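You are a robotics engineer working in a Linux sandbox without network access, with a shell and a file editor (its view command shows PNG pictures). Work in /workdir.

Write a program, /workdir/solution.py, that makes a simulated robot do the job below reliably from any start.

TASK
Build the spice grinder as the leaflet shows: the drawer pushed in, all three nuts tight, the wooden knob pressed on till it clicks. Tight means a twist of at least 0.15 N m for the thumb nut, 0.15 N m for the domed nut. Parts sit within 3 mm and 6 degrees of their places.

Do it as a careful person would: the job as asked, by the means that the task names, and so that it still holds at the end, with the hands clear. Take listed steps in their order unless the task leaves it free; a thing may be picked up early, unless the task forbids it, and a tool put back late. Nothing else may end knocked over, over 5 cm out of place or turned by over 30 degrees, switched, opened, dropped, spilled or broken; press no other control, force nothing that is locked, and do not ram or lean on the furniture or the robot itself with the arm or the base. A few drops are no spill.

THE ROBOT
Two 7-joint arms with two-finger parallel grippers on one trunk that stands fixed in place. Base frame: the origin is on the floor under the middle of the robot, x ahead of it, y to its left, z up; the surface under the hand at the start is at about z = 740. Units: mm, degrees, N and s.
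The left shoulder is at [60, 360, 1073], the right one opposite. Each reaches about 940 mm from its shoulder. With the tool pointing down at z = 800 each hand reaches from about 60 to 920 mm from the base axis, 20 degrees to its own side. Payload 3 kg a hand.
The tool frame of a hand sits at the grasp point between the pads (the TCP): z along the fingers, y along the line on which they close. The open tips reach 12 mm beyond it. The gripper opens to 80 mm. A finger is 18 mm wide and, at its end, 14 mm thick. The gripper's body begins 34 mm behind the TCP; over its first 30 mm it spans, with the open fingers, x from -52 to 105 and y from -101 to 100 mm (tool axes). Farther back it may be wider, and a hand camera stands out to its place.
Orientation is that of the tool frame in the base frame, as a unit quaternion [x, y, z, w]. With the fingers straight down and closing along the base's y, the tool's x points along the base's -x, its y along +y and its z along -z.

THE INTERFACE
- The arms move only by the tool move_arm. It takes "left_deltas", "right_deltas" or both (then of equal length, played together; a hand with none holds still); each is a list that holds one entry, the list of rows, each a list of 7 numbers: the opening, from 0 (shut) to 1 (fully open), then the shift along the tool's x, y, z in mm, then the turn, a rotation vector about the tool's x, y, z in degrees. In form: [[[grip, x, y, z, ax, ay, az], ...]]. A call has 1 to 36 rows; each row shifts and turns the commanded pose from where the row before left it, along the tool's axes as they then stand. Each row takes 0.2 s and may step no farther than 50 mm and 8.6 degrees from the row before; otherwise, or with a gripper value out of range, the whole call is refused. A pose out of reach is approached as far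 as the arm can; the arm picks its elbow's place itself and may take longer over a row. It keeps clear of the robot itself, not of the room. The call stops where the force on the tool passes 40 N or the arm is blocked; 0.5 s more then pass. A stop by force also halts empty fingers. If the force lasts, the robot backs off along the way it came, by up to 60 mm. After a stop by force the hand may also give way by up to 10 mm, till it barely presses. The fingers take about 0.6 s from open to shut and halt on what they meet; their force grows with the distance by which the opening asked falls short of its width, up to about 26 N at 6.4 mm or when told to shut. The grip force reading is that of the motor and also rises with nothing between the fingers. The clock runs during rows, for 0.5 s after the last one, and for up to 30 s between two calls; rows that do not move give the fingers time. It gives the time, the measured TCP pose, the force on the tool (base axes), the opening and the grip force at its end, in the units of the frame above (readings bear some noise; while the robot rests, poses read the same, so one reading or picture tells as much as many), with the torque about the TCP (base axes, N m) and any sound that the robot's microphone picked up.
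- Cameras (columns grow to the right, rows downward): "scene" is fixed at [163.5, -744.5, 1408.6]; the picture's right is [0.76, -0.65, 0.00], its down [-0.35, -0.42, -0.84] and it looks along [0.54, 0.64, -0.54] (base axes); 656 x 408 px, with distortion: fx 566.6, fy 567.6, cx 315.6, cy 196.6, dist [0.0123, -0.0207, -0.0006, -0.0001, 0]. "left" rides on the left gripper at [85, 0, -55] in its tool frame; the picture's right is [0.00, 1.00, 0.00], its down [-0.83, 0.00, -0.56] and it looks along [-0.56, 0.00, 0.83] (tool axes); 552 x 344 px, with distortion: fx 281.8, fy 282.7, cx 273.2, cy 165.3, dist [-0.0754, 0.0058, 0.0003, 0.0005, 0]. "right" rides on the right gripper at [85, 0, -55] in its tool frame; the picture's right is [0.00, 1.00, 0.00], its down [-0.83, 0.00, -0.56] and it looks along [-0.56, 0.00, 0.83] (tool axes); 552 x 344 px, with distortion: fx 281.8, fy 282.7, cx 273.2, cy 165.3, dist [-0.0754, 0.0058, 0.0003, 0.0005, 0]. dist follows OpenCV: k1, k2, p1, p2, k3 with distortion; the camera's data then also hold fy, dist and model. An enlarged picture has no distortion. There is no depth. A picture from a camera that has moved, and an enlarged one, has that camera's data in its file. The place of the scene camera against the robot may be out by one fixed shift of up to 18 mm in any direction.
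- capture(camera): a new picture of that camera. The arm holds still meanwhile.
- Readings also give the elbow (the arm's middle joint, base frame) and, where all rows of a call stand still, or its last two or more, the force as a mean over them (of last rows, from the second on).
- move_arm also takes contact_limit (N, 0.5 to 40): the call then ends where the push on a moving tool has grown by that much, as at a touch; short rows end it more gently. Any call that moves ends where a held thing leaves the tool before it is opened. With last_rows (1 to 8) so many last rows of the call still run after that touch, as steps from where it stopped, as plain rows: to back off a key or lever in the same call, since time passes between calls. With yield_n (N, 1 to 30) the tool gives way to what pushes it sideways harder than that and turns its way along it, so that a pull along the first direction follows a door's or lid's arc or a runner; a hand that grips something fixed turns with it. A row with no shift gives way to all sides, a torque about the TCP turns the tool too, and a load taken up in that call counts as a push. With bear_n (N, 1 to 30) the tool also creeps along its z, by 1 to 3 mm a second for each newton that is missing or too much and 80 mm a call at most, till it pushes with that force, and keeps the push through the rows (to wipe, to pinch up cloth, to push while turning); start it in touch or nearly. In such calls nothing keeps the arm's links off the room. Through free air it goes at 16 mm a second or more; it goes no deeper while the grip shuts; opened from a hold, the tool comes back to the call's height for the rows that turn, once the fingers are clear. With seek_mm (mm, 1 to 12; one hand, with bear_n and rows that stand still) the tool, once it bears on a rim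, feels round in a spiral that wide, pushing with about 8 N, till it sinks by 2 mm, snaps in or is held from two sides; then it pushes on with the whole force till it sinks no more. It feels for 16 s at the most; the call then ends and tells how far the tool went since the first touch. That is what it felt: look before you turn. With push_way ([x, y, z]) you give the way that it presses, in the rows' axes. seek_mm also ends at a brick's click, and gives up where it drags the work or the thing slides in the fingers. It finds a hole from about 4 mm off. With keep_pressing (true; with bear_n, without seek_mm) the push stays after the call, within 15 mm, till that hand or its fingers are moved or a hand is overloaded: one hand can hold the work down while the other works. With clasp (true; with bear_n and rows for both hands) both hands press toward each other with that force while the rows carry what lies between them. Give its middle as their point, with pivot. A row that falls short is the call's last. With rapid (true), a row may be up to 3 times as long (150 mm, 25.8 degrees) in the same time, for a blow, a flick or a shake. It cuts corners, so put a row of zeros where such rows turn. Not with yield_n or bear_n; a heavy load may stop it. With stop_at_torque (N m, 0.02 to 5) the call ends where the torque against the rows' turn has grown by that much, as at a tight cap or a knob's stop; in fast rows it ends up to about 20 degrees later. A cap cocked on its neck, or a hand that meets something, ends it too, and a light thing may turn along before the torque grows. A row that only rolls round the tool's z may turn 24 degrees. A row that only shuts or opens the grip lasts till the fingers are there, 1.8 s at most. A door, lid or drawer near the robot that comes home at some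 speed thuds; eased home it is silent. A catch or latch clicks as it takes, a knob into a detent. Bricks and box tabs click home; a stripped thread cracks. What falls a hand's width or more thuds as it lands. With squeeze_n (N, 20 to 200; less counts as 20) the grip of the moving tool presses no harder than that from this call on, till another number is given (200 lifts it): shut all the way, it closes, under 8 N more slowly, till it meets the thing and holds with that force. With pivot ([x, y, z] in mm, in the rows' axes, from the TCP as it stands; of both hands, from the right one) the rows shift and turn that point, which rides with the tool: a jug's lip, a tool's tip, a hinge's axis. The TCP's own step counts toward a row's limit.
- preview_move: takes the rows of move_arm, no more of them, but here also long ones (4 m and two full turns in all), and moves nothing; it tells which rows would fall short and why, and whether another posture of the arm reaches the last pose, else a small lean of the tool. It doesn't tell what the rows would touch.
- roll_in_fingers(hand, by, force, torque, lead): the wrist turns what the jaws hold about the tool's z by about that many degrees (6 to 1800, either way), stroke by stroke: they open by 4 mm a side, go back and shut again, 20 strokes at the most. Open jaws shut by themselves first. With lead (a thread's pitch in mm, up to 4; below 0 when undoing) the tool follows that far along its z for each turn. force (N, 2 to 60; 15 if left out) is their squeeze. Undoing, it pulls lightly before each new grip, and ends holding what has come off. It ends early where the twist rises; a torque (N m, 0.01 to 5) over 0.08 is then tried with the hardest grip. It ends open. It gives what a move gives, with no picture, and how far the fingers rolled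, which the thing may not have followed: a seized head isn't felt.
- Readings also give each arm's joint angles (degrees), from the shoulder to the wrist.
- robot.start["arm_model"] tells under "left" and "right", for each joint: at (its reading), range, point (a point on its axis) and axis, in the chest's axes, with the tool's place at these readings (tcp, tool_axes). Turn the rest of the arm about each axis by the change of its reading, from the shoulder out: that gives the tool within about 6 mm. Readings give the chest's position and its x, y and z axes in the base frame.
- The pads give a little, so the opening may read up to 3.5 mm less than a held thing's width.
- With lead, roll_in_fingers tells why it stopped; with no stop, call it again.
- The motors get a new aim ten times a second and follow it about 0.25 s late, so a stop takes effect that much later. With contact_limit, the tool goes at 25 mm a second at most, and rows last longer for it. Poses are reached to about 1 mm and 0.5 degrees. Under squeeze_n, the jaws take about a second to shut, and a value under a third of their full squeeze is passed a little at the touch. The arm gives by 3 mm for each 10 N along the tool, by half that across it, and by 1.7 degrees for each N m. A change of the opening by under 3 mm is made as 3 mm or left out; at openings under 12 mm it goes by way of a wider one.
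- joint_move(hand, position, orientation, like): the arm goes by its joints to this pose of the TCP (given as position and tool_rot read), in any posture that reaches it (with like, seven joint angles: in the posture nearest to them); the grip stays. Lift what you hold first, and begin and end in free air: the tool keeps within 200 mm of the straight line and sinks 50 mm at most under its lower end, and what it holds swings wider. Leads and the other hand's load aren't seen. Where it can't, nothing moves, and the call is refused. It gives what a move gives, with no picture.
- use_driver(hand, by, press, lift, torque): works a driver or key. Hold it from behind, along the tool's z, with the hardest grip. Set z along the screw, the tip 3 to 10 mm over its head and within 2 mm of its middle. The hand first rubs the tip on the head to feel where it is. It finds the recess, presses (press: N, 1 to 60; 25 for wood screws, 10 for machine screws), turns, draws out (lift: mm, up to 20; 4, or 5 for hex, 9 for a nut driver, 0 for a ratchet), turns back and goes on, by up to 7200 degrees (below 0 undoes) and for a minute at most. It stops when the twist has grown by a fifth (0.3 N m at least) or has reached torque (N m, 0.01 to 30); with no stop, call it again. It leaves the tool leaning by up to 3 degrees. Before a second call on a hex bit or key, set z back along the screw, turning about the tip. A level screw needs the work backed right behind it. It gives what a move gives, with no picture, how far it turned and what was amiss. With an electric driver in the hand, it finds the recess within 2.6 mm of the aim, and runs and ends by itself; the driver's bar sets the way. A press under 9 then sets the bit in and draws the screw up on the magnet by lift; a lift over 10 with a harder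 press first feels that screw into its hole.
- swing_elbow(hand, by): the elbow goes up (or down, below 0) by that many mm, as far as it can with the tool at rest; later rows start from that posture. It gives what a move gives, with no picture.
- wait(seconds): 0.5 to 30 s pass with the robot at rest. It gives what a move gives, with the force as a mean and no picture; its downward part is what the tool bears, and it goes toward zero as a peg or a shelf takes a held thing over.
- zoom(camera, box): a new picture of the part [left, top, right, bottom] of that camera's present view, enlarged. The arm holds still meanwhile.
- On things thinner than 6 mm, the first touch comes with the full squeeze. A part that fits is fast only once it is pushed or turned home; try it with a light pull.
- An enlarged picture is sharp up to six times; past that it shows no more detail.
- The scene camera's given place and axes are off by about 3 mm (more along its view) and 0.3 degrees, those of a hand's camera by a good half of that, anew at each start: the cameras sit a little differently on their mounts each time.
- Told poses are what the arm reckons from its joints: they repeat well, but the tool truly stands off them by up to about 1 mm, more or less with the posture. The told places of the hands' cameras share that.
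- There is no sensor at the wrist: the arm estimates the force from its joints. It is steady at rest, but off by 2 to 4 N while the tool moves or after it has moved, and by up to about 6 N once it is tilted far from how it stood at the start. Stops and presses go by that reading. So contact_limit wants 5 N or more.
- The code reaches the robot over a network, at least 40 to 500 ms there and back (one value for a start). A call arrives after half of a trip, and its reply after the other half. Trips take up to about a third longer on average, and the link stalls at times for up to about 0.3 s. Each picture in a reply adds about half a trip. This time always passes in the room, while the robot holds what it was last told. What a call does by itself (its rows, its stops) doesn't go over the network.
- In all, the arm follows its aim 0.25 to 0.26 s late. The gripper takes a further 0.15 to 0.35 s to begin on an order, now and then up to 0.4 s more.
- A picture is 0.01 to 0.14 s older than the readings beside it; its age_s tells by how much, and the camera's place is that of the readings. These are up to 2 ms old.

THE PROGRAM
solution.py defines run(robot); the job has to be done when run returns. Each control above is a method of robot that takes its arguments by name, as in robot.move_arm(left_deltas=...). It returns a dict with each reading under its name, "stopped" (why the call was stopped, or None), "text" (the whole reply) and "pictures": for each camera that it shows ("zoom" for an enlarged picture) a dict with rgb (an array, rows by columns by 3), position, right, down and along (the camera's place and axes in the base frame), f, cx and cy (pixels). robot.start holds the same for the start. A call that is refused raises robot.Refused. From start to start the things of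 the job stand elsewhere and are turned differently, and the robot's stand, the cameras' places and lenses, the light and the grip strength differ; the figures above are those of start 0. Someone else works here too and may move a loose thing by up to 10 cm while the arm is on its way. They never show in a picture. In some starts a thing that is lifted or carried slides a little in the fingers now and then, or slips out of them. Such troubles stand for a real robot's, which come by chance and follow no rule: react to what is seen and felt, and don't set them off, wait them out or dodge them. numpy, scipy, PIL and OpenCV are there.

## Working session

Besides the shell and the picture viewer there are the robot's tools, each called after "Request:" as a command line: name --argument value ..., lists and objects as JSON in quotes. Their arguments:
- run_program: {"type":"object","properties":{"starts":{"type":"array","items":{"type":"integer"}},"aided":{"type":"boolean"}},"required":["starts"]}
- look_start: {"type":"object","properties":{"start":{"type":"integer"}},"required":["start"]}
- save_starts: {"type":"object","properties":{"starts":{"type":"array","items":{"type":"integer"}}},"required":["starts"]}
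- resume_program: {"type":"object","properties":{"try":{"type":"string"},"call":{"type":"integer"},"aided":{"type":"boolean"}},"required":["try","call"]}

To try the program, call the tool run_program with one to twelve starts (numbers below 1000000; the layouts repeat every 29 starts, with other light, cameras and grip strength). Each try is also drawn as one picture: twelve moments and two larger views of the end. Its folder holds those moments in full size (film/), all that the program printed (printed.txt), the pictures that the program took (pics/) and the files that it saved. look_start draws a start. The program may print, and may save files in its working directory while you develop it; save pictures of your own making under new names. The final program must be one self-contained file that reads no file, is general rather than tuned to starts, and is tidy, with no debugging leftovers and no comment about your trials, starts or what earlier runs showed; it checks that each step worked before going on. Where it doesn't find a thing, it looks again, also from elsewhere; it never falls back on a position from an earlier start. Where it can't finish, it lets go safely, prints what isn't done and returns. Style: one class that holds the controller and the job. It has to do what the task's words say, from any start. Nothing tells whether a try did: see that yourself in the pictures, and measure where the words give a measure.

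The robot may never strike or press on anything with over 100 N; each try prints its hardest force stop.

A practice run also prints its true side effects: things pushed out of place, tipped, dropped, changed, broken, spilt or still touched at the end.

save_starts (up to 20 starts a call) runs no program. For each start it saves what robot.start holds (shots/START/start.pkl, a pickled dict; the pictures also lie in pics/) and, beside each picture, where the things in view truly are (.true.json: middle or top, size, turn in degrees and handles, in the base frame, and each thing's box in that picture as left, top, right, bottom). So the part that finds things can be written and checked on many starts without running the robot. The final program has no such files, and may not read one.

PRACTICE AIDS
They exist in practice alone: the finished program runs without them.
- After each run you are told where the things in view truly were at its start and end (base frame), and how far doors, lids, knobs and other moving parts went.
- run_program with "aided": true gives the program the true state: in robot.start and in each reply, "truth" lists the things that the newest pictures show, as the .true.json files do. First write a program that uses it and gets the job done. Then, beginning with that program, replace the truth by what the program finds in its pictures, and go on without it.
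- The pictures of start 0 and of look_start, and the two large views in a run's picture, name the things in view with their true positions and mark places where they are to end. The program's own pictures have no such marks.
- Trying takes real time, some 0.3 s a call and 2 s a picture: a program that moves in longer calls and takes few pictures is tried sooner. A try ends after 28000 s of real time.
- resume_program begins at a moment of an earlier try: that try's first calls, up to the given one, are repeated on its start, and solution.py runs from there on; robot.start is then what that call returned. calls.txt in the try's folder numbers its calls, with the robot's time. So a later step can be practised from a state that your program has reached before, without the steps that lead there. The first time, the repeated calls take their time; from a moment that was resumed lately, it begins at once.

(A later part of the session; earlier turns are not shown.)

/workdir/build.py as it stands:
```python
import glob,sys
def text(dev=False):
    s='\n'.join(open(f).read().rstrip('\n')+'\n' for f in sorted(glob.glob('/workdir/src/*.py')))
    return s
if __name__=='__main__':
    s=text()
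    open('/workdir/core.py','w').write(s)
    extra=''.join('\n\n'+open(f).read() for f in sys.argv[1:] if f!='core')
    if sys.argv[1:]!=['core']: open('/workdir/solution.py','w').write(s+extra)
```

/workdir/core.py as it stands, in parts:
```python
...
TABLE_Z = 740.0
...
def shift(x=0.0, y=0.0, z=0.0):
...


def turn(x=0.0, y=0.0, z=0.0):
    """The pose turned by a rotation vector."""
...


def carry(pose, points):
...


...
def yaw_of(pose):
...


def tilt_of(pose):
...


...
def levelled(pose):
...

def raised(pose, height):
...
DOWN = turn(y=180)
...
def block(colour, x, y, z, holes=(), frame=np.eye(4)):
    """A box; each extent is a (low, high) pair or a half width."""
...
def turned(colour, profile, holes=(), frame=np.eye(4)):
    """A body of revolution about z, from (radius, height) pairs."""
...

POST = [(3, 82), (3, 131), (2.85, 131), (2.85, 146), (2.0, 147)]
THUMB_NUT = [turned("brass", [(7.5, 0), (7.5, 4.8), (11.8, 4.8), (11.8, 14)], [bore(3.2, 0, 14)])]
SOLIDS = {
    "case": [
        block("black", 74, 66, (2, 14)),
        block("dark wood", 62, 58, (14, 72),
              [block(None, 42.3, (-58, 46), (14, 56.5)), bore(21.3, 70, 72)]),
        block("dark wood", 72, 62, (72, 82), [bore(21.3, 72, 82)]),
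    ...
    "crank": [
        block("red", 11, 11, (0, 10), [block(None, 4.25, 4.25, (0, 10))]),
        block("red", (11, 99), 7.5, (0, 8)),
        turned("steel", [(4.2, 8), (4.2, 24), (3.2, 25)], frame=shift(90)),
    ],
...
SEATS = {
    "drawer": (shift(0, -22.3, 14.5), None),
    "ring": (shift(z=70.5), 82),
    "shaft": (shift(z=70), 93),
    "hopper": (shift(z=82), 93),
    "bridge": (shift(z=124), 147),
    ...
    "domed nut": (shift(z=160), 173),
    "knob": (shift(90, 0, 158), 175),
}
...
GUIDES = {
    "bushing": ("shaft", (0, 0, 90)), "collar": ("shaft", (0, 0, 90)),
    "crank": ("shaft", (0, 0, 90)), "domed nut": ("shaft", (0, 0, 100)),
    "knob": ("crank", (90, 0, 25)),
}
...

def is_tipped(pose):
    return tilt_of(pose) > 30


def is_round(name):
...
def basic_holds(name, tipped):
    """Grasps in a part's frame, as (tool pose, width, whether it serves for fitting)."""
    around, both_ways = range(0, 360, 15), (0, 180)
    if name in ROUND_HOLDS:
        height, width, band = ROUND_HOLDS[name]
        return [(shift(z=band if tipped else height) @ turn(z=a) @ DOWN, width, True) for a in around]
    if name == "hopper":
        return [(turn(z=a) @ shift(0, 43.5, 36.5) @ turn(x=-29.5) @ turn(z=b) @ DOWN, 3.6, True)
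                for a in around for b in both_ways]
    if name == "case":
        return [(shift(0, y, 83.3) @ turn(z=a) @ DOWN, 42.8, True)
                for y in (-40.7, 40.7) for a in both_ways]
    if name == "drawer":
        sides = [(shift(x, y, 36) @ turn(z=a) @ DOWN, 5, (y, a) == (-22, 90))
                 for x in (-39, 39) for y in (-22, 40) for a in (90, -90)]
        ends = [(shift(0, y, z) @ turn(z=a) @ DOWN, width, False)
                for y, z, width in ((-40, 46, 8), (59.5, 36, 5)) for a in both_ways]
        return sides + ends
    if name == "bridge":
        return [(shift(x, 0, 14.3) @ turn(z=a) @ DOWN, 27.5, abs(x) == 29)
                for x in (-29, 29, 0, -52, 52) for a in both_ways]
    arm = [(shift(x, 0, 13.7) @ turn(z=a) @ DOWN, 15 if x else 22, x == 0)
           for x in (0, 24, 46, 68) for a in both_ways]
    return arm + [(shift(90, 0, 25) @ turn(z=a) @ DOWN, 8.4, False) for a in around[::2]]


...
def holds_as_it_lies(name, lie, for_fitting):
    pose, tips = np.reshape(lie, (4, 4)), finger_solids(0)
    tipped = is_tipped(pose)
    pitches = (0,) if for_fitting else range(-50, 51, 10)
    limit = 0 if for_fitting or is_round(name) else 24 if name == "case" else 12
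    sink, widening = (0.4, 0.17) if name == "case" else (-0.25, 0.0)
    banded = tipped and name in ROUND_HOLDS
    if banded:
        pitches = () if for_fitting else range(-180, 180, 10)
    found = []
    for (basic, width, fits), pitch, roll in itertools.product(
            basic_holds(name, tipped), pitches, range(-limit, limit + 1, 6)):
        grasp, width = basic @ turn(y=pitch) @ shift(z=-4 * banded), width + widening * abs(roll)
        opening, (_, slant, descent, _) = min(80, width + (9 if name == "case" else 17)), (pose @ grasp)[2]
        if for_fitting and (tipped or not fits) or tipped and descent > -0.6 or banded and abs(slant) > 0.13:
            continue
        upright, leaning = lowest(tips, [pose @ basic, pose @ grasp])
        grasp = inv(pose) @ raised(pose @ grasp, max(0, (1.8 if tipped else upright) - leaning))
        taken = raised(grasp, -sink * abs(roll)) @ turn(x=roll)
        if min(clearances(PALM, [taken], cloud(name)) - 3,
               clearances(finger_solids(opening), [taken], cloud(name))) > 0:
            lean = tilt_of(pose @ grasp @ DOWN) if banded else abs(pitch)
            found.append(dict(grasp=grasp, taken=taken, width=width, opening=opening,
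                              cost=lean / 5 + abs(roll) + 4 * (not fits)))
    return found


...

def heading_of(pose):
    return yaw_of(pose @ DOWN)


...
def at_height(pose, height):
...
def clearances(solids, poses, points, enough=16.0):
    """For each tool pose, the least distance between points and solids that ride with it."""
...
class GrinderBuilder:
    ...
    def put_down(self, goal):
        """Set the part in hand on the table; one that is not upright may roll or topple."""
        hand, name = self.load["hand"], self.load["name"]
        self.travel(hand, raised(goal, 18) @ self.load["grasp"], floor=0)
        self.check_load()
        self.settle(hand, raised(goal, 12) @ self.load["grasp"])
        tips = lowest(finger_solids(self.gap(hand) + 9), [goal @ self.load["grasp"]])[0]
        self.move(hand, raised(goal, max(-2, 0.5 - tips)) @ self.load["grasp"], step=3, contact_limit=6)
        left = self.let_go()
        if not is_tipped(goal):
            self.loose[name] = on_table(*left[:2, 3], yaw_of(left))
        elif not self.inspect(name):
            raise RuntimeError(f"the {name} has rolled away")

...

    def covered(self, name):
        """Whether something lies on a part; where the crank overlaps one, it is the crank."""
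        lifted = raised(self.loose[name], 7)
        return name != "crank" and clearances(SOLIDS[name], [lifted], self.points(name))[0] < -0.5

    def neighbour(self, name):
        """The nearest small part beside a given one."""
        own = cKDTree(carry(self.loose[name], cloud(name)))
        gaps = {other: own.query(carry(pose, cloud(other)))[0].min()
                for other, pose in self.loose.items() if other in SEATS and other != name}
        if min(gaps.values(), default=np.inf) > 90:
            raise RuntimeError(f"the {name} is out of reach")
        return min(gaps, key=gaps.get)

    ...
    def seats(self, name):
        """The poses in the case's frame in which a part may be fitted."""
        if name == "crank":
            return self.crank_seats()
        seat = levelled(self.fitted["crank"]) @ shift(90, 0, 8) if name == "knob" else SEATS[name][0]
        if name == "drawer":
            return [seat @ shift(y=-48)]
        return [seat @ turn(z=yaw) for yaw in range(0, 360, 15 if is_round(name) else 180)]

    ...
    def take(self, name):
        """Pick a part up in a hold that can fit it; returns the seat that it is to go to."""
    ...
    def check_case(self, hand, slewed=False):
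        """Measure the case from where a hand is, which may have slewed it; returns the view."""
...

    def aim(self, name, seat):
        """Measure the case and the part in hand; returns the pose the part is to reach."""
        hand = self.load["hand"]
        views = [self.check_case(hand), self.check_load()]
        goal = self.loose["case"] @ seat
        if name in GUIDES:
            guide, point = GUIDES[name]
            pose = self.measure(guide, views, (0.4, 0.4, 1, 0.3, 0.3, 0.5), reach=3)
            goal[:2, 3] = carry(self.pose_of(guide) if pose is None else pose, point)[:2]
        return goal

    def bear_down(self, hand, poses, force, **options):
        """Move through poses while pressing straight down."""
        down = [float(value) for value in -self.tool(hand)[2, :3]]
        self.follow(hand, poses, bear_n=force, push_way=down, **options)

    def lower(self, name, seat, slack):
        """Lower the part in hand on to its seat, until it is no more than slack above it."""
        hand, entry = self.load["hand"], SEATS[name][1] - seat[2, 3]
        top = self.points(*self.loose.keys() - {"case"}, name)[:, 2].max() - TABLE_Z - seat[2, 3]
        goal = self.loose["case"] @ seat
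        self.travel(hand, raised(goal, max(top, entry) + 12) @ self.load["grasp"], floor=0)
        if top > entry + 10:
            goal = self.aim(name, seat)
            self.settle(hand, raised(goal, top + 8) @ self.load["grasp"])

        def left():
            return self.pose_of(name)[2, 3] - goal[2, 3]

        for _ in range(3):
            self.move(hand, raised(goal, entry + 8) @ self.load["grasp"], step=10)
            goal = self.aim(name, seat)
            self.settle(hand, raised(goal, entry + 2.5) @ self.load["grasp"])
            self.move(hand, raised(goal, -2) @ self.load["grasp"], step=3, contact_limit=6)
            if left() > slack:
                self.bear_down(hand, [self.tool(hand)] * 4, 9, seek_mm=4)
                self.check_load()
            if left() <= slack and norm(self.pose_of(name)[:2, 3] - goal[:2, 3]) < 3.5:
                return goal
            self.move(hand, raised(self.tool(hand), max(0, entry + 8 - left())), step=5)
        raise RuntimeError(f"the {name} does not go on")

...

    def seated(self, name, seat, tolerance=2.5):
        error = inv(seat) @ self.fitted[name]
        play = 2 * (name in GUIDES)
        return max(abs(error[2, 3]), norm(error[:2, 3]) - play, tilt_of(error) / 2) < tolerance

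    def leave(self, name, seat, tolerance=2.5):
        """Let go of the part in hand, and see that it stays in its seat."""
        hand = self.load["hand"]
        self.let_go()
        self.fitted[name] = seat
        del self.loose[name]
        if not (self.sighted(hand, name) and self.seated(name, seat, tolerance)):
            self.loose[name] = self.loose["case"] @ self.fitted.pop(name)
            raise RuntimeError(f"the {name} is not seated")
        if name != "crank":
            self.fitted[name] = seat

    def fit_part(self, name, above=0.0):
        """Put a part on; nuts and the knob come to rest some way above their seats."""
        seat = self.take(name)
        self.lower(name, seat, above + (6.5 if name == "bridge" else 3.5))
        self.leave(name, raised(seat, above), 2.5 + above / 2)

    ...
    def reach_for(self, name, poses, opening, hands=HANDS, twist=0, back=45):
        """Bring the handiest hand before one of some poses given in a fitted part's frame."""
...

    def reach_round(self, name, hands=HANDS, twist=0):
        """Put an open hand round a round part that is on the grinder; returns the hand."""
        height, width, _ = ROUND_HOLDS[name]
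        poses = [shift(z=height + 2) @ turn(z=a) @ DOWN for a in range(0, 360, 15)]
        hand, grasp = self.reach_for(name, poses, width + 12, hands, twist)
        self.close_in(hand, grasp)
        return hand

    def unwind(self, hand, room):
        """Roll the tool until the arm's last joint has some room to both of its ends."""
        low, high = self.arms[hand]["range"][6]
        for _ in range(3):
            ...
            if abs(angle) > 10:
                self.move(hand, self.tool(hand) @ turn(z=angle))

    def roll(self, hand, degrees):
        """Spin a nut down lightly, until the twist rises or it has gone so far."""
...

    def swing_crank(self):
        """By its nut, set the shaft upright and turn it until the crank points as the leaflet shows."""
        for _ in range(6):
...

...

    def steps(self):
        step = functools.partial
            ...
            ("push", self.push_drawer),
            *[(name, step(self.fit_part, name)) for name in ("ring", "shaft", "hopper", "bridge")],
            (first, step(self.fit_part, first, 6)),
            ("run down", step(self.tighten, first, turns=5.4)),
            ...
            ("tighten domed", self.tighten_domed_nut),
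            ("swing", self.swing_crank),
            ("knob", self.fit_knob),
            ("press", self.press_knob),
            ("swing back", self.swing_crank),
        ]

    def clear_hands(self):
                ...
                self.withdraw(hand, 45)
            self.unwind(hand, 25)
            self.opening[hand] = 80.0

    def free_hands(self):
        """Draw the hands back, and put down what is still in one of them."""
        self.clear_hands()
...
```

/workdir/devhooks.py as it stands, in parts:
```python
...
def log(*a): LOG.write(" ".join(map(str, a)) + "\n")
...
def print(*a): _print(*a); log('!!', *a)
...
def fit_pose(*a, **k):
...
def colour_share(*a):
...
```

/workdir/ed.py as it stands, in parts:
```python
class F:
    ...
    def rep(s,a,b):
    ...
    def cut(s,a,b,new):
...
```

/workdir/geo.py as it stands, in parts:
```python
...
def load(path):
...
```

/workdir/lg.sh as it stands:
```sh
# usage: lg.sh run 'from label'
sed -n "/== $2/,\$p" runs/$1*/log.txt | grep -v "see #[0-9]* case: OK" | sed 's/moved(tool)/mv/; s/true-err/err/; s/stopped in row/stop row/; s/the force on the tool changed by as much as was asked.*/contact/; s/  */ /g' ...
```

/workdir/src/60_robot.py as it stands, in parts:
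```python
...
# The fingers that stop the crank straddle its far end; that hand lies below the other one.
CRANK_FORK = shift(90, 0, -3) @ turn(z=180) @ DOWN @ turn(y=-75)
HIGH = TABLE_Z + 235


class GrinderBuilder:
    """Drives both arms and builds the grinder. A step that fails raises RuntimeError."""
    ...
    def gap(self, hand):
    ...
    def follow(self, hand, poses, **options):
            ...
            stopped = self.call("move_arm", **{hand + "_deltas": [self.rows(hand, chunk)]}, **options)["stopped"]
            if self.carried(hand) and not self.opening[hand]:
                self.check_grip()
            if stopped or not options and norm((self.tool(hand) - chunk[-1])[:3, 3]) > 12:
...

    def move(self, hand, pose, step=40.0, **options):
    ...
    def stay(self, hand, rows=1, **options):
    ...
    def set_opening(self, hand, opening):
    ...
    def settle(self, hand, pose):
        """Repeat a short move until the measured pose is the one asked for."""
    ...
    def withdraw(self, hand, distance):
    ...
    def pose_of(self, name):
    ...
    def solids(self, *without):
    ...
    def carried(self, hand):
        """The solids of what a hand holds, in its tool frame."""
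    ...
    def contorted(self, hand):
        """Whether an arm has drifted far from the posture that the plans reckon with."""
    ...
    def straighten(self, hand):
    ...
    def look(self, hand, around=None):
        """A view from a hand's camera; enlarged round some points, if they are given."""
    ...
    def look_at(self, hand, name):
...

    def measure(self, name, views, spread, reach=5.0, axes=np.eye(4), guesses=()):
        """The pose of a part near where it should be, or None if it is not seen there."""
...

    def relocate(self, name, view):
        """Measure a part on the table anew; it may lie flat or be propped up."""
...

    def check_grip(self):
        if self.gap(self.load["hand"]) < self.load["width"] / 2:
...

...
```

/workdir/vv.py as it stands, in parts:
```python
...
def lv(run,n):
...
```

```bash
cd /workdir; cat ed.py; cp -r src src_v2; cat > p1.py <<'E'
from ed import F
f=F('20')
f.rep('''        block("red", 11, 11, (0, 10), [block(None, 4.25, 4.25, (0, 10))]),
        block("red", (11, 99), 7.5, (0, 8)),
        turned("steel", [(4.2, 8), (4.2, 24), (3.2, 25)], frame=shift(90)),''','''        block("red", 11.8, 11, (0, 8.8), [block(None, 4.25, 4.25, (0, 8.8))]),
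        block("red", (11.3, 98.7), 8, (0, 8)),
        turned("steel", [(4, 8), (4, 23.2), (3, 24.2)], frame=shift(THROW)),''')
f.rep('POST = [','THROW = 88.8  # from the shaft to the pin of the crank\nPOST = [')
f=F('25')
f.rep('"knob": (shift(90, 0, 158), 175)','"knob": (shift(THROW, 0, 158), 174)').rep('("crank", (90, 0, 25))','("crank", (THROW, 0, 24))').rep('(shift(90, 0, 25) @','(shift(THROW, 0, 25) @')
f.rep('for x in (-29, 29, 0, -52, 52)','for x in (-29, 29, 0, -56, 56)').rep('15 if x else 22','15.5 if x else 22')
f.rep('''

def is_tipped(pose):''','''# Parts that line up with jaws which come rolled to one side: the greatest roll, the depth
# along the fingers that it turns about, and by how much each degree lifts and widens the hold.
ROLLS = {
    "case": (24, 0, -0.4, 0.17), "drawer": (12, 4, 0, 0),
    "bridge": (12, 12, -0.03, 0), "crank": (6, 12, 0.4, 0),
}


def is_tipped(pose):''')
f.rep('''    limit = 0 if for_fitting or is_round(name) else 24 if name == "case" else 12
    sink, widening = (0.4, 0.17) if name == "case" else (-0.25, 0.0)
''','''    limit, pivot, lift, widening = (0, 0, 0, 0) if for_fitting or is_round(name) else ROLLS[name]
''')
f.rep('taken = raised(grasp, -sink * abs(roll)) @ turn(x=roll)','taken = raised(grasp, lift * abs(roll)) @ shift(z=pivot) @ turn(x=roll) @ shift(z=-pivot)')
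f=F('60')
f.rep('''            if self.carried(hand) and not self.opening[hand]:
                self.check_grip()''','''            if self.carried(hand) and not self.opening[hand]:
                self.check_grip(stopped)''')
f.cut('    def measure(self','    def relocate(self','''    def measure(self, name, views, spread, reach=5.0, axes=np.eye(4), guesses=(), enough=1.0):
        """The pose of a part near one of the guesses, the likeliest first; None if it is not seen."""
        others, pose, edges = self.solids(name), None, -1.0
        for guess in guesses or [self.pose_of(name)]:
            fit = fit_pose(SOLIDS[name], guess, views, others, spread, reach, axes)
            if fit[1] > edges + 0.02:
                pose, edges = fit
            if edges > enough:
                break
        colours = colour_share(SOLIDS[name], pose, views, others)
        return pose if edges > 0.33 and edges + colours > 0.7 else None

''')
s=open('src/60_robot.py').read(); i=s.index('    def check_grip(self)')
open('src/60_robot.py','w').write(s[:i]+'''    def check_grip(self, stopped):
        if "left the tool" in str(stopped) or self.gap(self.load["hand"]) < self.load["width"] / 2:
            name, self.load = self.load["name"], None
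            if name != "case":
                del self.loose[name]
            raise RuntimeError(f"the {name} slipped out of the fingers")

    def check_load(self):
        """Measure how the part lies in the fingers; tells whether it is still held well."""
        hand, name = self.load["hand"], self.load["name"]
        view, tool = self.look_at(hand, name), self.tool(hand)
        guesses = [tool @ slip @ inv(self.load["grasp"]) for slip in SLIPS]
        pose = self.measure(name, [view], (2, 0.2, 2, 0.7, 4, 0.7), 7, tool, guesses, 0.55)
        if pose is not None:
            self.load["grasp"] = inv(pose) @ tool
        return pose is not None and abs(self.gap(hand) - self.load["width"]) < 3
''')
F('60').rep('HIGH = TABLE_Z + 235','''HIGH = TABLE_Z + 235
# Ways in which a part may shift in the fingers: pitching about the pads, or sliding.
SLIPS = (*[shift(z=5) @ turn(y=7 * k) @ shift(z=-5) for k in sorted(range(-4, 5), key=abs)],
         *[shift(x, 0, z) for x, z in ((0, 6), (0, -6), (0, 12), (0, 18), (6, 0), (-6, 0))])''')
F('60').rep('shift(90, 0, -3) @ turn(z=180)','shift(THROW + 1, 0, -3) @ turn(z=180)')
F('50').rep('''def heading_of(pose):''','''def wrist_sense(arm):
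    """Whether the last joint's reading rises (1) or falls (-1) as the tool turns about its z."""
    return np.sign(arm["axis"][6] @ arm["tool"][:3, 2])


def heading_of(pose):''')
f=F('70')
f.rep('self.move(hand, self.tool(hand) @ turn(z=angle))\n\n    def roll','self.move(hand, self.tool(hand) @ turn(z=angle * wrist_sense(self.arms[hand])))\n\n    def roll')
f.cut('    def covered(self','    def neighbour(self','''    def covered(self, name):
        """Whether another part lies on a part; where the crank overlaps one, it is the crank."""
        lifted = raised(self.loose[name], 7)
        points = self.points(name, *self.fitted, "case")
        return name != "crank" and clearances(SOLIDS[name], [lifted], points)[0] < -0.5

''')
f.rep('''        seat = levelled(self.fitted["crank"]) @ shift(90, 0, 8) if name == "knob" else SEATS[name][0]
''','''        seat = levelled(self.fitted["crank"] @ shift(THROW, 0, 8)) if name == "knob" else SEATS[name][0]
''')
f.cut('    def aim(self','    def bear_down(self','''    def check_hold(self):
        if not self.check_load():
            raise RuntimeError(f"the {self.load['name']} has shifted in the fingers")

    def aim(self, name, seat):
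        """Measure the case and the part in hand; returns the pose the part is to reach."""
        hand = self.load["hand"]
        view = self.check_case(hand)
        self.check_hold()
        goal = self.loose["case"] @ seat
        if name in GUIDES:
            guide, point = GUIDES[name]
            if name == "knob" and not self.find_crank([view, self.look_at(hand, guide)]):
                raise RuntimeError("the crank is not seen")
            close = self.look(hand, carry(self.pose_of(guide) @ shift(*point), SURROUNDINGS))
            pose = self.measure(guide, [view, close], (0.4, 0.4, 0.5, 0.3, 0.3, 0.5), reach=3)
            goal[:2, 3] = carry(self.pose_of(guide) if pose is None else pose, point)[:2]
        return goal

''')
f.cut('        for _ in range(3):\n            self.move(hand, raised(goal, entry + 8)','    def seated(self','''        # The knob would tip in the fingers if it were dragged about, so it is set down anew.
        for x, y in PECKS if name == "knob" else [(0, 0)] * 3:
            self.move(hand, raised(goal, entry + 8) @ self.load["grasp"], step=10)
            goal = self.aim(name, seat)
            grasp = self.load["grasp"] @ shift(x, y)
            self.settle(hand, raised(goal, entry + 2.5) @ grasp)
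            self.move(hand, raised(goal, -2) @ grasp, step=3, contact_limit=6)
            if left() > slack and name != "knob":
                self.bear_down(hand, [self.tool(hand)] * 4, 9, seek_mm=4)
                self.check_load()
            if left() <= slack and norm(self.pose_of(name)[:2, 3] - goal[:2, 3]) < 4:
                return goal
            self.move(hand, raised(self.tool(hand), max(0, entry + 8 - left())), step=5)
        raise RuntimeError(f"the {name} does not go on")

    def find_crank(self, views):
        """Measure the crank on its shaft, where it swings freely and droops until it is clamped."""
        clamped = "domed nut" in self.fitted and self.seated("domed nut", SEATS["domed nut"][0])
        hub = self.loose["case"] @ SEATS["crank"][0] @ turn(z=yaw_of(self.fitted["crank"]))
        guesses = [hub @ turn(z=yaw) @ shift(20) @ turn(y=droop) @ shift(-20)
                   for yaw in sorted(range(-180, 180, 5), key=abs)
                   for droop in ((2,) if clamped else (13, 7, 1))]
        spread = (1, 1, 0.5, 0.5, 0.5, 2) if clamped else (0.6, 0.6, 1.5, 1, 1, 2)
        pose = self.measure("crank", views, spread, reach=7, guesses=guesses, enough=0.6)
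        if pose is not None:
            self.fitted["crank"] = inv(self.loose["case"]) @ pose
            if "knob" in self.fitted:
                self.fitted["knob"] = self.seats("knob")[0]
        return pose is not None

    def sighted(self, hand, name):
        """Measure the case and a part on it; tells whether the part was seen."""
        view, close = self.check_case(hand), self.look_at(hand, name)
        if name == "crank":
            return self.find_crank([view, close])
        pose = self.measure(name, [close], (0.6, 0.6, 3, 1, 1, 2), reach=7)
        if pose is not None:
            self.fitted[name] = inv(self.loose["case"]) @ pose
        return pose is not None

''')
f.rep('''        if name != "crank":
            self.fitted[name] = seat
''','''        if name not in ("bridge", "crank"):
            self.fitted[name] = seat
''')
f.rep('''        """Put a part on; nuts and the knob come to rest some way above their seats."""
        seat = self.take(name)
        self.lower(name, seat, above + (6.5 if name == "bridge" else 3.5))
''','''        """Put a part on; one that is to be screwed or pressed home stays some way above its seat."""
        seat = self.take(name)
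        self.lower(name, seat, above + 3.5)
        if name == "knob":
            seat = self.seats(name)[0]
''')
f.rep('''            self.check_load()
            goal = self.loose["case"] @ seat @ shift(side''','''            self.check_hold()
            goal = self.loose["case"] @ seat @ shift(side''')
f.rep('''    def reach_round(self''','''    def touch(self, name, point):
        """Set shut fingers on a point of a fitted part; returns the hand."""
        poses = [shift(*point) @ turn(z=a) @ DOWN @ shift(z=-15) for a in range(0, 360, 15)]
        hand, over = self.reach_for(name, poses, 0)
        self.stay(hand)
        self.move(hand, over @ shift(z=-3), step=10)
        self.settle(hand, over)
        self.move(hand, over @ shift(z=15), step=2, contact_limit=6)
        return hand

    def stand_off(self, hand, name):
        """Lift shut fingers off a part; tells whether it is seen then."""
        self.withdraw(hand, 50)
        self.set_opening(hand, 80)
        return self.sighted(hand, name)

    def press_bridge(self):
        """The bridge may wedge on its posts: bear on its ends in turn, the higher one first."""
        seat, bridge = SEATS["bridge"][0], self.fitted["bridge"]
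        for side in np.array([1, -1] * 3) * (1 if bridge[2, 0] > 0 else -1):
            if carry(self.fitted["bridge"], [(-60, 0, 0), (60, 0, 0)])[:, 2].max() < seat[2, 3] + 2:
                break
            hand = self.touch("bridge", (38 * side, 0, 8))
            self.bear_down(hand, [self.tool(hand)] * 6, 12)
            self.stand_off(hand, "bridge")
        if abs(self.fitted["bridge"][2, 3] - seat[2, 3]) > 2.5:
            raise RuntimeError("the bridge does not come down")
        self.fitted["bridge"] = seat

    def reach_round(self''')
f.cut('    def swing_crank(self','    def steps(self','''    def swing_crank(self, tolerance):
        """By its nut, turn the shaft until the crank points as the leaflet shows, and right it."""
        for _ in range(6):
            hand = self.reach_round("domed nut", twist=min(70, abs(yaw_of(self.fitted["crank"])) + 10))
            opening, tool, swung = self.opening[hand], self.tool(hand), 0.0
            upright = shift(*(self.loose["case"] @ shift(-2) - tool)[:2, 3]) @ tool
            self.set_opening(hand, 0)
            for _ in range(3):
                angle = np.clip(swung - yaw_of(self.fitted["crank"]), -70, 70) - swung
                swung += angle
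                self.move(hand, upright @ turn(z=-swung))
                self.fitted["crank"] = turn(z=angle) @ self.fitted["crank"]
                if not self.sighted(hand, "crank") or abs(yaw_of(self.fitted["crank"])) < tolerance / 2:
                    break
            self.set_opening(hand, opening)
            self.withdraw(hand, 45)
            if self.sighted(hand, "crank") and abs(yaw_of(self.fitted["crank"])) < tolerance:
                return
        raise RuntimeError("the crank does not point the right way")

    def fit_knob(self):
        self.clicked = False
        self.fit_part("knob", 3)

    def press_knob(self):
        """Bear on the knob with shut fingers, harder and harder until it clicks."""
        hand = self.touch("knob", (0, 0, 37))
        for force in (14, 22, 30):
            if not self.clicked:
                self.bear_down(hand, [self.tool(hand)] * 8, force)
        if not self.clicked:
            self.move(hand, self.tool(hand) @ shift(z=18), step=0.6)
        if not (self.stand_off(hand, "crank") and self.sighted(hand, "knob") and self.clicked
                and self.seated("knob", self.seats("knob")[0], 4)):
            raise RuntimeError("the knob has not clicked on")

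''')
f.rep('''for name in ("ring", "shaft", "hopper", "bridge")],
''','''for name in ("ring", "shaft", "hopper")],
            ("bridge", step(self.fit_part, "bridge", 3)),
            ("seat bridge", self.press_bridge),
''').rep('("swing", self.swing_crank)','("swing", step(self.swing_crank, 5))').rep('("swing back", self.swing_crank)','("swing back", step(self.swing_crank, 0.9))')
f.rep('''            self.unwind(hand, 25)
            self.opening[hand] = 80.0
''','''            self.unwind(hand, 25)
            self.opening[hand] = 80.0
            if self.contorted(hand) and self.move(hand, at_height(self.tool(hand), HIGH + 90)):
                self.straighten(hand)
''')
F('60').rep('''# Ways in which a part may shift''','''SURROUNDINGS = list(itertools.product((-18, 18), (-18, 18), (-25, 8)))
PECKS = ((0, 0), (1.5, 0), (-1.5, 0), (0, 1.3), (0, -1.3), (3, 0), (-3, 0))
# Ways in which a part may shift''')
E
python p1.py && python build.py devhooks.py && grep -n "check_load()" src/*
```

```text
class F:
    def __init__(s,name): import glob; s.p=glob.glob(f'/workdir/src/{name}*')[0] if name[0].isdigit() else name; s.s=open(s.p).read()
    def rep(s,a,b):
        assert s.s.count(a)>=1,('missing',a); s.s=s.s.replace(a,b); s.save(); return s
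    def cut(s,a,b,new):
        i=s.s.index(a); j=s.s.index(b,i+1) if b else len(s.s); s.s=s.s[:i]+new+s.s[j:]; s.save(); return s
    def save(s): open(s.p,'w').write(s.s)
src/70_job.py:47:        self.check_load()
src/70_job.py:311:        if not self.check_load():
src/70_job.py:356:                self.check_load()
```

```bash
cd /workdir; export OMP_NUM_THREADS=1; cat > t27.py <<'E'
from dv import *
from vv import lv
import re,collections
class B(GrinderBuilder):
    def __init__(s,v):
        s.v=v; s.load=dict(v['load']) if v['load'] else None; s.fitted=dict(v['fitted']); s.loose={n:P for n,P in v['poses'].items() if n not in s.fitted}
    def tool(s,h): return s.v['tool']
    def look_at(s,*a): return s.v
    def gap(s,h): return s.load['width']
res=collections.defaultdict(list)
for f in sorted(glob.glob('runs/038*/log.txt')):
    r=f.split('/')[1]
    for n,name,q in re.findall(r'see #(\d+) ([a-z ]+): \w+ q([\d.]+)',open(f).read()):
        try: v=lv(r,n)
        except IndexError: continue
        if not v['load'] or v['load']['name']!=name or name=='case': continue
        b=B(v); t0=time.time(); ok=b.check_load(); dt=time.time()-t0; P=b.pose_of(name)
        size = max(x['high'][2] for x in SOLIDS[name][:2] if x['frame'][2,2] > .9) if name!='crank' else 25
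        c=carry(P,(43.5*(name=='crank'),0,size/2)); T=v['truth'].get('thumb nut' if 'thumb' in name else name)
        t=min(T,key=lambda t:norm(c-t['centre'])); e=inv(v['tool'])[:3,:3]@(c-t['centre'])
        res[name].append((*e,dt))
        if not ok or norm(e)>3 or abs(tilt_of(P)-t['tilt'])>3: print(r,n,name,ok,'oldq',q,e,'tilt',round(tilt_of(P)),t['tilt'],round(dt,1),flush=True)
for k,a in res.items(): a=np.array(a); print(k,len(a),np.median(a,0),a.std(0))
E
time python t27.py
```

```text
038_start0 131 shaft False oldq 0.15 [ -3.13  -1.26 -18.62] tilt 1 6 0.3
038_start0 135 shaft False oldq 0.22 [ -5.01  -1.32 -18.34] tilt 1 7 0.3
038_start0 142 shaft True oldq 0.53 [-0.3  -0.3  -5.28] tilt 8 1 0.3
038_start0 146 shaft True oldq 0.56 [ -0.69   0.7  -13.93] tilt 0 4 0.1
038_start0 157 shaft True oldq 0.55 [ -1.19   0.27 -12.71] tilt 0 3 0.1
038_start11 130 shaft True oldq 0.61 [ 1.   -0.19 -3.04] tilt 1 1 0.1
038_start5 405 crank True oldq 0.65 [ 2.61 -0.84 -1.36] tilt 3 4 0.1
038_start5 597 knob True oldq 0.33 [-9.25 -0.48  3.3 ] tilt 34 44 0.4
038_start8 90 drawer True oldq 0.28 [-7.69 -0.05 10.24] tilt 3 9 0.6
038_start8 94 drawer False oldq 0.25 [-10.24   0.89  -5.32] tilt 0 9 0.6
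038_start8 100 drawer False oldq 0.27 [-9.68  0.89 -5.39] tilt 0 10 0.6
038_start8 107 drawer False oldq 0.28 [-10.45   0.7   -4.5 ] tilt 0 9 0.6
038_start8 114 drawer False oldq 0.28 [-10.14   0.75  -4.9 ] tilt 0 10 0.6
038_start8 122 drawer True oldq 0.28 [-7.66  1.2  12.54] tilt 4 10 0.6
038_start8 508 crank True oldq 0.52 [ 1.46  0.43 -3.31] tilt 2 0 0.1
038_start9 508 domed nut True oldq 0.26 [-2.62 -0.81  1.71] tilt 24 42 0.2
domed nut 12 [-0.12 -0.26  0.12  0.07] [0.91 0.43 0.85 0.03]
drawer 27 [-1.58  0.24  0.6   0.1 ] [3.35 0.51 3.72 0.25]
ring 26 [-0.69  0.14  0.09  0.09] [0.6  0.56 0.6  0.14]
shaft 28 [-0.38  0.01 -0.72  0.07] [1.17 0.58 5.54 0.1 ]
hopper 20 [-0.83 -0.46  1.05  0.09] [0.39 0.65 0.5  0.09]
bridge 20 [-0.04 -0.06  0.09  0.07] [0.78 0.5  0.58 0.  ]
second thumb nut 16 [-0.13  0.27  0.79  0.08] [0.57 0.52 0.51 0.  ]
first thumb nut 16 [-0.29  0.04  0.35  0.08] [0.59 0.65 0.69 0.  ]
bushing 15 [-1.7  -0.15  1.24  0.08] [0.73 0.34 0.69 0.09]
collar 8 [-0.18  0.14 -0.45  0.08] [0.47 0.6  0.71 0.12]
crank 13 [ 1.89 -0.44 -1.36  0.08] [0.8  0.56 0.83 0.01]
knob 28 [-0.6  -0.03  0.25  0.08] [1.83 0.65 0.84 0.1 ]
real	0m33.207s
user	0m32.836s
sys	0m0.236s
```

```bash
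cd /workdir; export OMP_NUM_THREADS=1; cat > t28.py <<'E'
exec(open('t27.py').read().split('res=')[0])
res=collections.defaultdict(list)
for f in sorted(glob.glob('runs/03[58]*/log.txt')):
    r=f.split('/')[1]
    for n,name,q in re.findall(r'see #(\d+) ([a-z ]+): \w+ q([\d.]+)',open(f).read()):
        try: v=lv(r,n)
        except IndexError: continue
        if not v['load'] or v['load']['name']!=name or name=='case': continue
        b=B(v); P,q=fit_pose(SOLIDS[name],b.pose_of(name),[v],b.solids(name),(2, 0.2, 2, 0.7, 4, 0.7), 7, v['tool'])
        size = max(x['high'][2] for x in SOLIDS[name][:2] if x['frame'][2,2] > .9) if name!='crank' else 25
        c=carry(P,(43.5*(name=='crank'),0,size/2)); T=v['truth'].get('thumb nut' if 'thumb' in name else name)
        t=min(T,key=lambda t:norm(c-t['centre'])); e=inv(v['tool'])[:3,:3]@(c-t['centre'])
        res[name].append((q,norm(e)>3.6 or abs(tilt_of(P)-t['tilt'])>4))
for k,a in res.items(): a=np.array(a); g=a[:,1]==0; print(k,'good',np.sort(a[g,0])[:5],np.median(a[g,0]).round(2),'bad',np.sort(a[~g,0]))
E
time python t28.py
```

```text
domed nut good [0.64 0.65 0.69 0.7  0.71] 0.79 bad [0.26]
drawer good [0.53 0.53 0.55 0.55 0.56] 0.6 bad [0.25 0.27 0.28 0.28 0.28 0.28 0.37]
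ring good [0.49 0.51 0.55 0.55 0.55] 0.59 bad []
shaft good [0.54 0.56 0.56 0.57 0.58] 0.65 bad [0.15 0.22 0.3  0.46 0.48 0.49 0.5  0.53 0.53 0.55 0.56 0.59]
hopper good [0.47 0.48 0.48 0.5  0.5 ] 0.59 bad [0.53 0.55]
bridge good [0.68 0.69 0.7  0.73 0.74] 0.82 bad []
first thumb nut good [0.69 0.74 0.74 0.74 0.75] 0.79 bad []
second thumb nut good [0.63 0.73 0.75 0.75 0.77] 0.79 bad []
bushing good [0.46 0.53 0.53 0.54 0.57] 0.67 bad []
collar good [0.48 0.6  0.61 0.67 0.68] 0.7 bad []
crank good [0.53 0.67 0.67 0.67 0.67] 0.7 bad []
knob good [0.64 0.69 0.71 0.72 0.72] 0.8 bad [0.1  0.32 0.32 0.33]
real	0m17.751s
user	0m17.419s
sys	0m0.240s
```

```bash
cd /workdir; sh lg.sh 035_start2 "shaft" 200 | head -24; grep -h "see.*hopper" runs/035_start8/log.txt | cut -c1-200
```

```text
== shaft (call 134, 274 s, real 311)
 pick shaft left at [775. 317. 815.] heading 0 lean [-0. -0. -0.]
 see #138 shaft: OK q0.49 c0.50 [775.35 316.63 740.5 ] y0.02 t0.22 mv [-0.01 -0.24 -0.2 ] [ 0.05 0.26 -0.01] err [-0.45 -0.38 1. ] yaw -78.0 tilt 0
 #142 288s l {'contact_limit': 10} p[775.7, 316.7, 816.1] F[1.8, 1.1, 0.4] gap 28.0 
 gap 11.0
 see #146 shaft: OK q0.50 c0.59 [670.43 46.06 895.18] y1.71 t2.39 mv [-2.54 -0.12 1.71] [ 0.08 -2.61 0. ] err [ 0.29 -0.14 8.63] yaw -77.0 tilt 0
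 see #149 shaft: OK q0.46 c0.46 [666.27 48.37 839.34] y2.51 t1.03 mv [1.8 0.05 1.51] [-0.04 0.71 -0. ] err [-0.95 -0.14 9.83] yaw -76.0 tilt 3
 #151 305s l {'contact_limit': 6} p[670.5, 46.8, 898.4] F[0.4, 1.8, 0.4] gap 10.5 stop row 8 (left hand): contact
 #152 323s l {'bear_n': 9, 'seek_mm': 4} p[671.9, 46.3, 896.1] F[1.9, 1.6, 6.3] gap 10.5 the left tool went since the first touch: [0.8, -0.1, -2.2]
 see #153 shaft: OK q0.48 c0.28 [669.63 45.72 818.03] y1.15 t1.53 mv [ 0.68 -0.18 -0.11] [0.19 1.64 0. ] err [-0.06 0.14 8.51] yaw -75.0 tilt 2
 see #156 shaft: OK q0.59 c0.44 [666.52 47.91 835.82] y1.94 t2.98 mv [2.11 0.58 3.9 ] [-0.53 2.57 0.02] err [0.12 0.3 4.25] yaw -74.0 tilt 1
 #161 335s l {'contact_limit': 6} p[668.0, 46.7, 895.9] F[2.1, 1.1, -0.7] gap 10.5 stop row 10 (left hand): contact
 #162 352s l {'bear_n': 9, 'seek_mm': 4} p[668.8, 46.7, 895.9] F[0.9, 1.6, 6.4] gap 10.5 the left tool went since the first touch: [0.7, 0.1, -0.1]
 see #163 shaft: OK q0.61 c0.37 [667.32 46.36 811.92] y2.05 t0.93 mv [ 2.97 -0.22 1.84] [ 0.18 1.01 -0.01] err [-0.86 -0.47 2.41] yaw -75.0 tilt 0
 see #167 shaft: OK q0.59 c0.35 [669.33 46.55 809.33] y2.09 t0.22 mv [-0.34 -0.22 -0.04] [ 0.2 -0.04 -0.01] err [ 0.25 -0.26 -0.17] yaw -75.0 tilt 0
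 sighted shaft True [ 0.22 0.34 70.06] y90.00 t0.20
== hopper (call 167, 357 s, real 361)
 pick hopper left at [642. 450. 778.] heading -0 lean [29. -0. 0.]
 see #171 hopper: OK q0.60 c0.58 [643.07 406.45 740.26] y0.04 t0.14 mv [-1.11 0.45 0.56] [ 0.04 0.11 -0.07] err [0.03 0.42 0.26] yaw -63.0 tilt 0
 #174 371s l {'contact_limit': 10} p[643.3, 449.5, 776.7] F[3.6, 3.6, -1.3] gap 19.5 
 gap 4.0
 see #178 hopper: OK q0.56 c0.65 [667.03 46.14 921.23] y-29.33 t2.40 mv [1.5 0.3 3.04] [-0.65 2.92 -0.03] err [-0.37 -1.5 -0.79] yaw -86.0 tilt 2
 see #183 hopper: OK q0.59 c0.75 [668.27 45.29 840.21] y-27.93 t0.36 mv [ 0.05 0.1 -0.24] [-0.11 -0.07 0.01] err [-0.73 -1.58 -0.79] yaw -85.0 tilt 0
 #188 395s l {'contact_limit': 6} p[688.8, 87.3, 859.3] F[1.5, 2.6, 2.6] gap 3.2 
  see #185 hopper: OK q0.58 c0.61 [573.51 299.22 739.39] y-0.03 t0.21 moved(tool) [-1.18  0.15  0.15] [ 0.12  0.03 -0.  ] true-err [ 0.43  0.21 -0.61] yaw 141.0 tilt 0
  see #193 hopper: OK q0.53 c0.61 [618.99  37.41 919.23] y18.15 t2.80 moved(tool) [2.01 0.1  4.08] [-0.39  3.46 -0.03] true-err [ 3.   -1.37 -3.8 ] yaw 162.0 tilt 4
  see #196 hopper: OK q0.55 c0.75 [619.77  41.24 838.82] y20.13 t0.46 moved(tool) [-0.3   0.05  0.07] [ 0.04 -0.09 -0.  ] true-err [ 2.66 -0.89 -3.18] yaw 164.0 tilt 1
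  see #201 hopper: OK q0.54 c0.72 [618.83  39.28 821.9 ] y19.74 t2.76 moved(tool) [ 1.46 -0.12 -2.36] [-0.04  1.15 -0.02] true-err [ 0.85 -0.71 -1.13] yaw 164.0 tilt 2
  see #205 hopper: OK q0.48 c0.83 [618.19  39.69 820.29] y19.90 t1.00 moved(tool) [1.04 0.29 0.6 ] [ 0.21  0.93 -0.62] true-err [ 0.46 -0.06 -1.72] yaw 164.0 tilt 0
```

```bash
cd /workdir; cat > p2.py <<'E'
from ed import F
f=F('60')
f.cut('# Ways in which a part may shift','\n\nclass ','')
f.rep('''    def measure(self, name, views, spread, reach=5.0, axes=np.eye(4), guesses=(), enough=1.0):
        """The pose of a part near one of the guesses, the likeliest first; None if it is not seen."""''','''    def measure(self, name, views, spread, reach, guesses=(), axes=np.eye(4), least=0.33, enough=0.62):
        """The pose of a part near one of the guesses, or None if it is not seen.

        At least a share of its edges must be found; once enough are, further guesses are left untried.
        """''')
f.rep('edges > 0.33 and edges + colours > 0.7','edges > least and edges + colours > 0.7')
f.rep('pose = self.measure(name, views, spread, 8, guesses=starts)','pose = self.measure(name, views, spread, 8, starts, enough=1)')
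f.rep('''        pose = self.measure(name, [view], spread, reach=7)
''','''        guesses = [shift(x, y) @ self.loose[name] for x, y in itertools.product((0, -8, 8), repeat=2)]
        pose = self.measure(name, [view], spread, 7, guesses, enough=0.5)
''')
f.rep('''        guesses = [tool @ slip @ inv(self.load["grasp"]) for slip in SLIPS]
        pose = self.measure(name, [view], (2, 0.2, 2, 0.7, 4, 0.7), 7, tool, guesses, 0.55)
''','''        guesses = [tool @ shift(z=slide) @ inv(self.load["grasp"]) for slide in (0, 6, 12, -6)]
        pose = self.measure(name, [view], (2, 0.2, 2, 0.7, 4, 0.7), 7, guesses, tool, least=0.41)
''')
f=F('70')
f.rep('''        if not self.check_load():
            raise''','''        """Stop if the part in hand has shifted; it is then taken to hang lower than it did."""
        if not self.check_load():
            self.load["grasp"] = self.load["grasp"] @ shift(z=-12)
            raise''')
f.rep('''        self.check_load()
        self.settle(hand, raised(goal, 12) @ self.load["grasp"])
''','''        depth = 2 if self.check_load() else 18
        self.settle(hand, raised(goal, 12) @ self.load["grasp"])
''').rep('max(-2, 0.5 - tips)','max(-depth, 0.5 - tips)')
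f.rep('''for angle in (range(-18, 19, 3) if slewed else (0,))]
        case = self.measure("case", [view], (2, 2, 1, 0.25, 0.25, 1), 6 + 3 * slewed, guesses=guesses)''','''for angle in (sorted(range(-18, 19, 3), key=abs) if slewed else (0,))]
        case = self.measure("case", [view], (2, 2, 1, 0.25, 0.25, 1), 6 + 3 * slewed, guesses)''')
f.rep('spread, reach=7, guesses=guesses, enough=0.6)','spread, 7, guesses, enough=0.55)').rep('0.3, 0.3, 0.5), reach=3)','0.3, 0.3, 0.5), 3)').rep('(0.6, 0.6, 3, 1, 1, 2), reach=7)','(0.6, 0.6, 3, 1, 1, 2), 7)')
E
python p2.py; export OMP_NUM_THREADS=1; python build.py devhooks.py; sed -n 1,25p src/60_robot.py; python t27.py 2>&1 | head -30; cat dry.py | head -70
```

```text
# ---------------------------------------------------------------- the robot and the job

CAMERA_MOUNT = shift(85, 0, -55) @ turn(y=-34.21) @ turn(z=90)
STANDBY = {"left": shift(450, 520, 1160) @ DOWN, "right": shift(450, -520, 1160) @ DOWN}
# Rounds of looks over the table: x, lean, y of the left hand, y of the right hand.
SURVEYS = (
    ((480, 20, 380, -60), (690, 0, 380, -60), (690, 0, 120, -330), (480, 20, 120, -330)),
    ((420, 15, 20, -450), (740, 10, 220, -250), (740, 10, 480, -150), (420, 15, 480, 20)),
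)
SEARCH_ORDER = ("leaflet", "case", "drawer", "hopper", "bridge", "rest", "crank", "ring", "knob",
                "collar", "bushing", "first thumb nut", "second thumb nut", "domed nut", "shaft")
# In the case's frame: room to work round it, to slide it, and to bring the drawer.
CASE_ROOM = block(None, 110, 102, (-5, 300))
SLIDING_ROOM = block(None, 88, 80, (-5, 300))
DRAWER_ROOM = (block(None, (-58, 80), (-222, 0), (11, 300)),
               block(None, (-115, 160), (-290, 0), (70, 300)))
# The fingers that stop the crank straddle its far end; that hand lies below the other one.
CRANK_FORK = shift(THROW + 1, 0, -3) @ turn(z=180) @ DOWN @ turn(y=-75)
HIGH = TABLE_Z + 235
SURROUNDINGS = list(itertools.product((-18, 18), (-18, 18), (-25, 8)))
PECKS = ((0, 0), (1.5, 0), (-1.5, 0), (0, 1.3), (0, -1.3), (3, 0), (-3, 0))


class GrinderBuilder:
038_start0 131 shaft False oldq 0.15 [ -3.13  -1.26 -18.62] tilt 1 6 0.1
038_start0 135 shaft False oldq 0.22 [ -5.01  -1.32 -18.34] tilt 1 7 0.1
038_start0 142 shaft True oldq 0.53 [-0.3  -0.3  -5.28] tilt 8 1 0.1
038_start11 130 shaft True oldq 0.61 [ 1.   -0.19 -3.04] tilt 1 1 0.1
038_start12 356 bushing True oldq 0.54 [-1.92  0.19  2.3 ] tilt 1 0 0.2
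038_start5 405 crank True oldq 0.65 [ 2.61 -0.84 -1.36] tilt 3 4 0.1
038_start5 536 knob False oldq 0.33 [-2.86  0.19  2.27] tilt 1 14 0.1
038_start5 540 knob False oldq 0.32 [-2.22 -0.53  2.88] tilt 1 14 0.1
038_start5 597 knob False oldq 0.33 [-6.85 -0.43  6.05] tilt 1 44 0.1
038_start5 601 knob False oldq 0.10 [-6.58 -0.72  5.41] tilt 0 42 0.1
038_start8 90 drawer False oldq 0.28 [-10.62   0.05  -5.72] tilt 0 9 0.2
038_start8 94 drawer False oldq 0.25 [-10.24   0.89  -5.32] tilt 0 9 0.2
038_start8 100 drawer False oldq 0.27 [-9.68  0.89 -5.39] tilt 0 10 0.2
038_start8 107 drawer False oldq 0.28 [-10.45   0.7   -4.5 ] tilt 0 9 0.2
038_start8 114 drawer False oldq 0.28 [-10.14   0.75  -4.9 ] tilt 0 10 0.2
038_start8 122 drawer False oldq 0.28 [-9.2   0.87 -4.6 ] tilt 0 10 0.2
038_start8 153 drawer False oldq 0.37 [-9.69 -0.13  0.43] tilt 0 0 0.2
038_start8 508 crank True oldq 0.52 [ 2.28  0.45 -3.47] tilt 2 0 0.1
038_start9 508 domed nut True oldq 0.26 [-6.43 -0.83  5.23] tilt 5 42 0.1
domed nut 12 [-0.12 -0.26  0.12  0.07] [1.85 0.44 1.58 0.02]
drawer 27 [-1.71  0.24  0.43  0.21] [3.77 0.48 2.47 0.05]
ring 26 [-0.69  0.14  0.09  0.2 ] [0.51 0.56 0.65 0.04]
shaft 28 [-0.33  0.01 -0.48  0.11] [1.18 0.58 4.76 0.03]
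hopper 20 [-0.83 -0.46  1.05  0.09] [0.39 0.65 0.5  0.05]
bridge 20 [-0.04 -0.06  0.09  0.07] [0.78 0.5  0.58 0.  ]
second thumb nut 16 [-0.13  0.27  0.79  0.08] [0.57 0.52 0.51 0.  ]
first thumb nut 16 [-0.29  0.04  0.35  0.08] [0.59 0.65 0.69 0.  ]
bushing 15 [-1.7  -0.15  1.24  0.08] [0.75 0.34 0.7  0.04]
collar 8 [-0.18  0.14 -0.45  0.09] [0.47 0.6  0.71 0.04]
crank 13 [ 2.   -0.44 -1.36  0.07] [0.81 0.56 0.86 0.02]
# dry run of the planning on true layouts, with a perfect kinematic robot
from dv import *
import traceback
class R:
    class Refused(Exception): pass
class Dry(GrinderBuilder):
    def __init__(s,start,T):
        r=R(); r.start=pickle.load(open(f'/workdir/shots/{start%20}/start.pkl','rb')); super().__init__(r); s.T=T; s.notes=[]; s.want=None; s.calls=0
        s.reading['text']='click'
    clicked=property(lambda s:True,lambda s,v:None)
    def call(s,control,**kw):
        s.calls+=1
        if control=='move_arm':
            for h in HANDS:
                if h+'_deltas' in kw:
                    P=s.tool(h)
                    assert 1<=len(kw[h+'_deltas'][0])<=36
                    for g,*d in kw[h+'_deltas'][0]:
                        assert norm(d[:3])<=50 and (norm(d[3:])<=8.6 or norm(d[3:5])<1e-6 and abs(d[5])<24) and 0<=g<=1,(g,d)
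                        P=P@shift(*d[:3])@turn(*d[3:])
                    s.reading[h+'_position']=P[:3,3]; s.reading[h+'_tool_rot']=Rotation.from_matrix(P[:3,:3]).as_quat()
                    s.reading[h+'_finger_gap']=g*80 or (s.want if s.want and h==s.hand else 15)
            return dict(stopped=None,text='click')
        return {'stopped':None if kw['by']==1800 and 0 else 'twist','fingers rolled':10,'text':''}
    def look(s,*a): return None
    def measure(s,name,*a,**k):
        if name in s.fitted and name=='drawer': return s.loose['case']@SEATS[name][0]
        return s.pose_of(name)
    def check_neighbours(s,*a): pass
    def inspect(s,*a): return True
    def contorted(s,*a): return False
    def unwind(s,*a): pass
    def survey(s): s.loose.update({n:P for n,P in s.T.items()})
    def pick(s,name,hand,way):
        s.want,s.hand=way['width'],hand; h,lean=heading_and_lean(s.loose[name]@way['taken'])
        s.notes.append(f"{name.replace('thumb ','')}:{hand[0]}"+(f"{lean[:2].round().astype(int).tolist()}" if norm(lean)>2 and name!='hopper' else '')); super().pick(name,hand,way)
    def put_down(s,goal): s.notes[-1]+=f">{goal[:2,3].round().astype(int).tolist()}"+(f"@{yaw_of(goal):.0f}" if not is_round(s.load['name']) else f"t{tilt_of(goal):.0f}"*bool(is_tipped(goal))); super().put_down(goal)
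    def slide_case(s,goal): s.notes[-1]+=f">{goal[:2,3].round().astype(int).tolist()}@{yaw_of(goal):.0f}"; super().slide_case(goal)
    def wring(s,*a): return True
    def tighten_domed_nut(s): s.want=None; super().tighten_domed_nut()
def dry(st,T):
    b=Dry(st,T); t=time.time(); res='OK'
    for label,step in b.steps():
        try: step()
        except RuntimeError as e: res=f'FAIL {label}: {e}'; break
    print(st,res,f'{time.time()-t:.0f}s',b.calls,' '.join(n for n in b.notes if '>' in n or VERB),flush=True); return b
VERB=False
if __name__=='__main__':
    for st in map(int,sys.argv[1:]): dry(st,truth(st))
```

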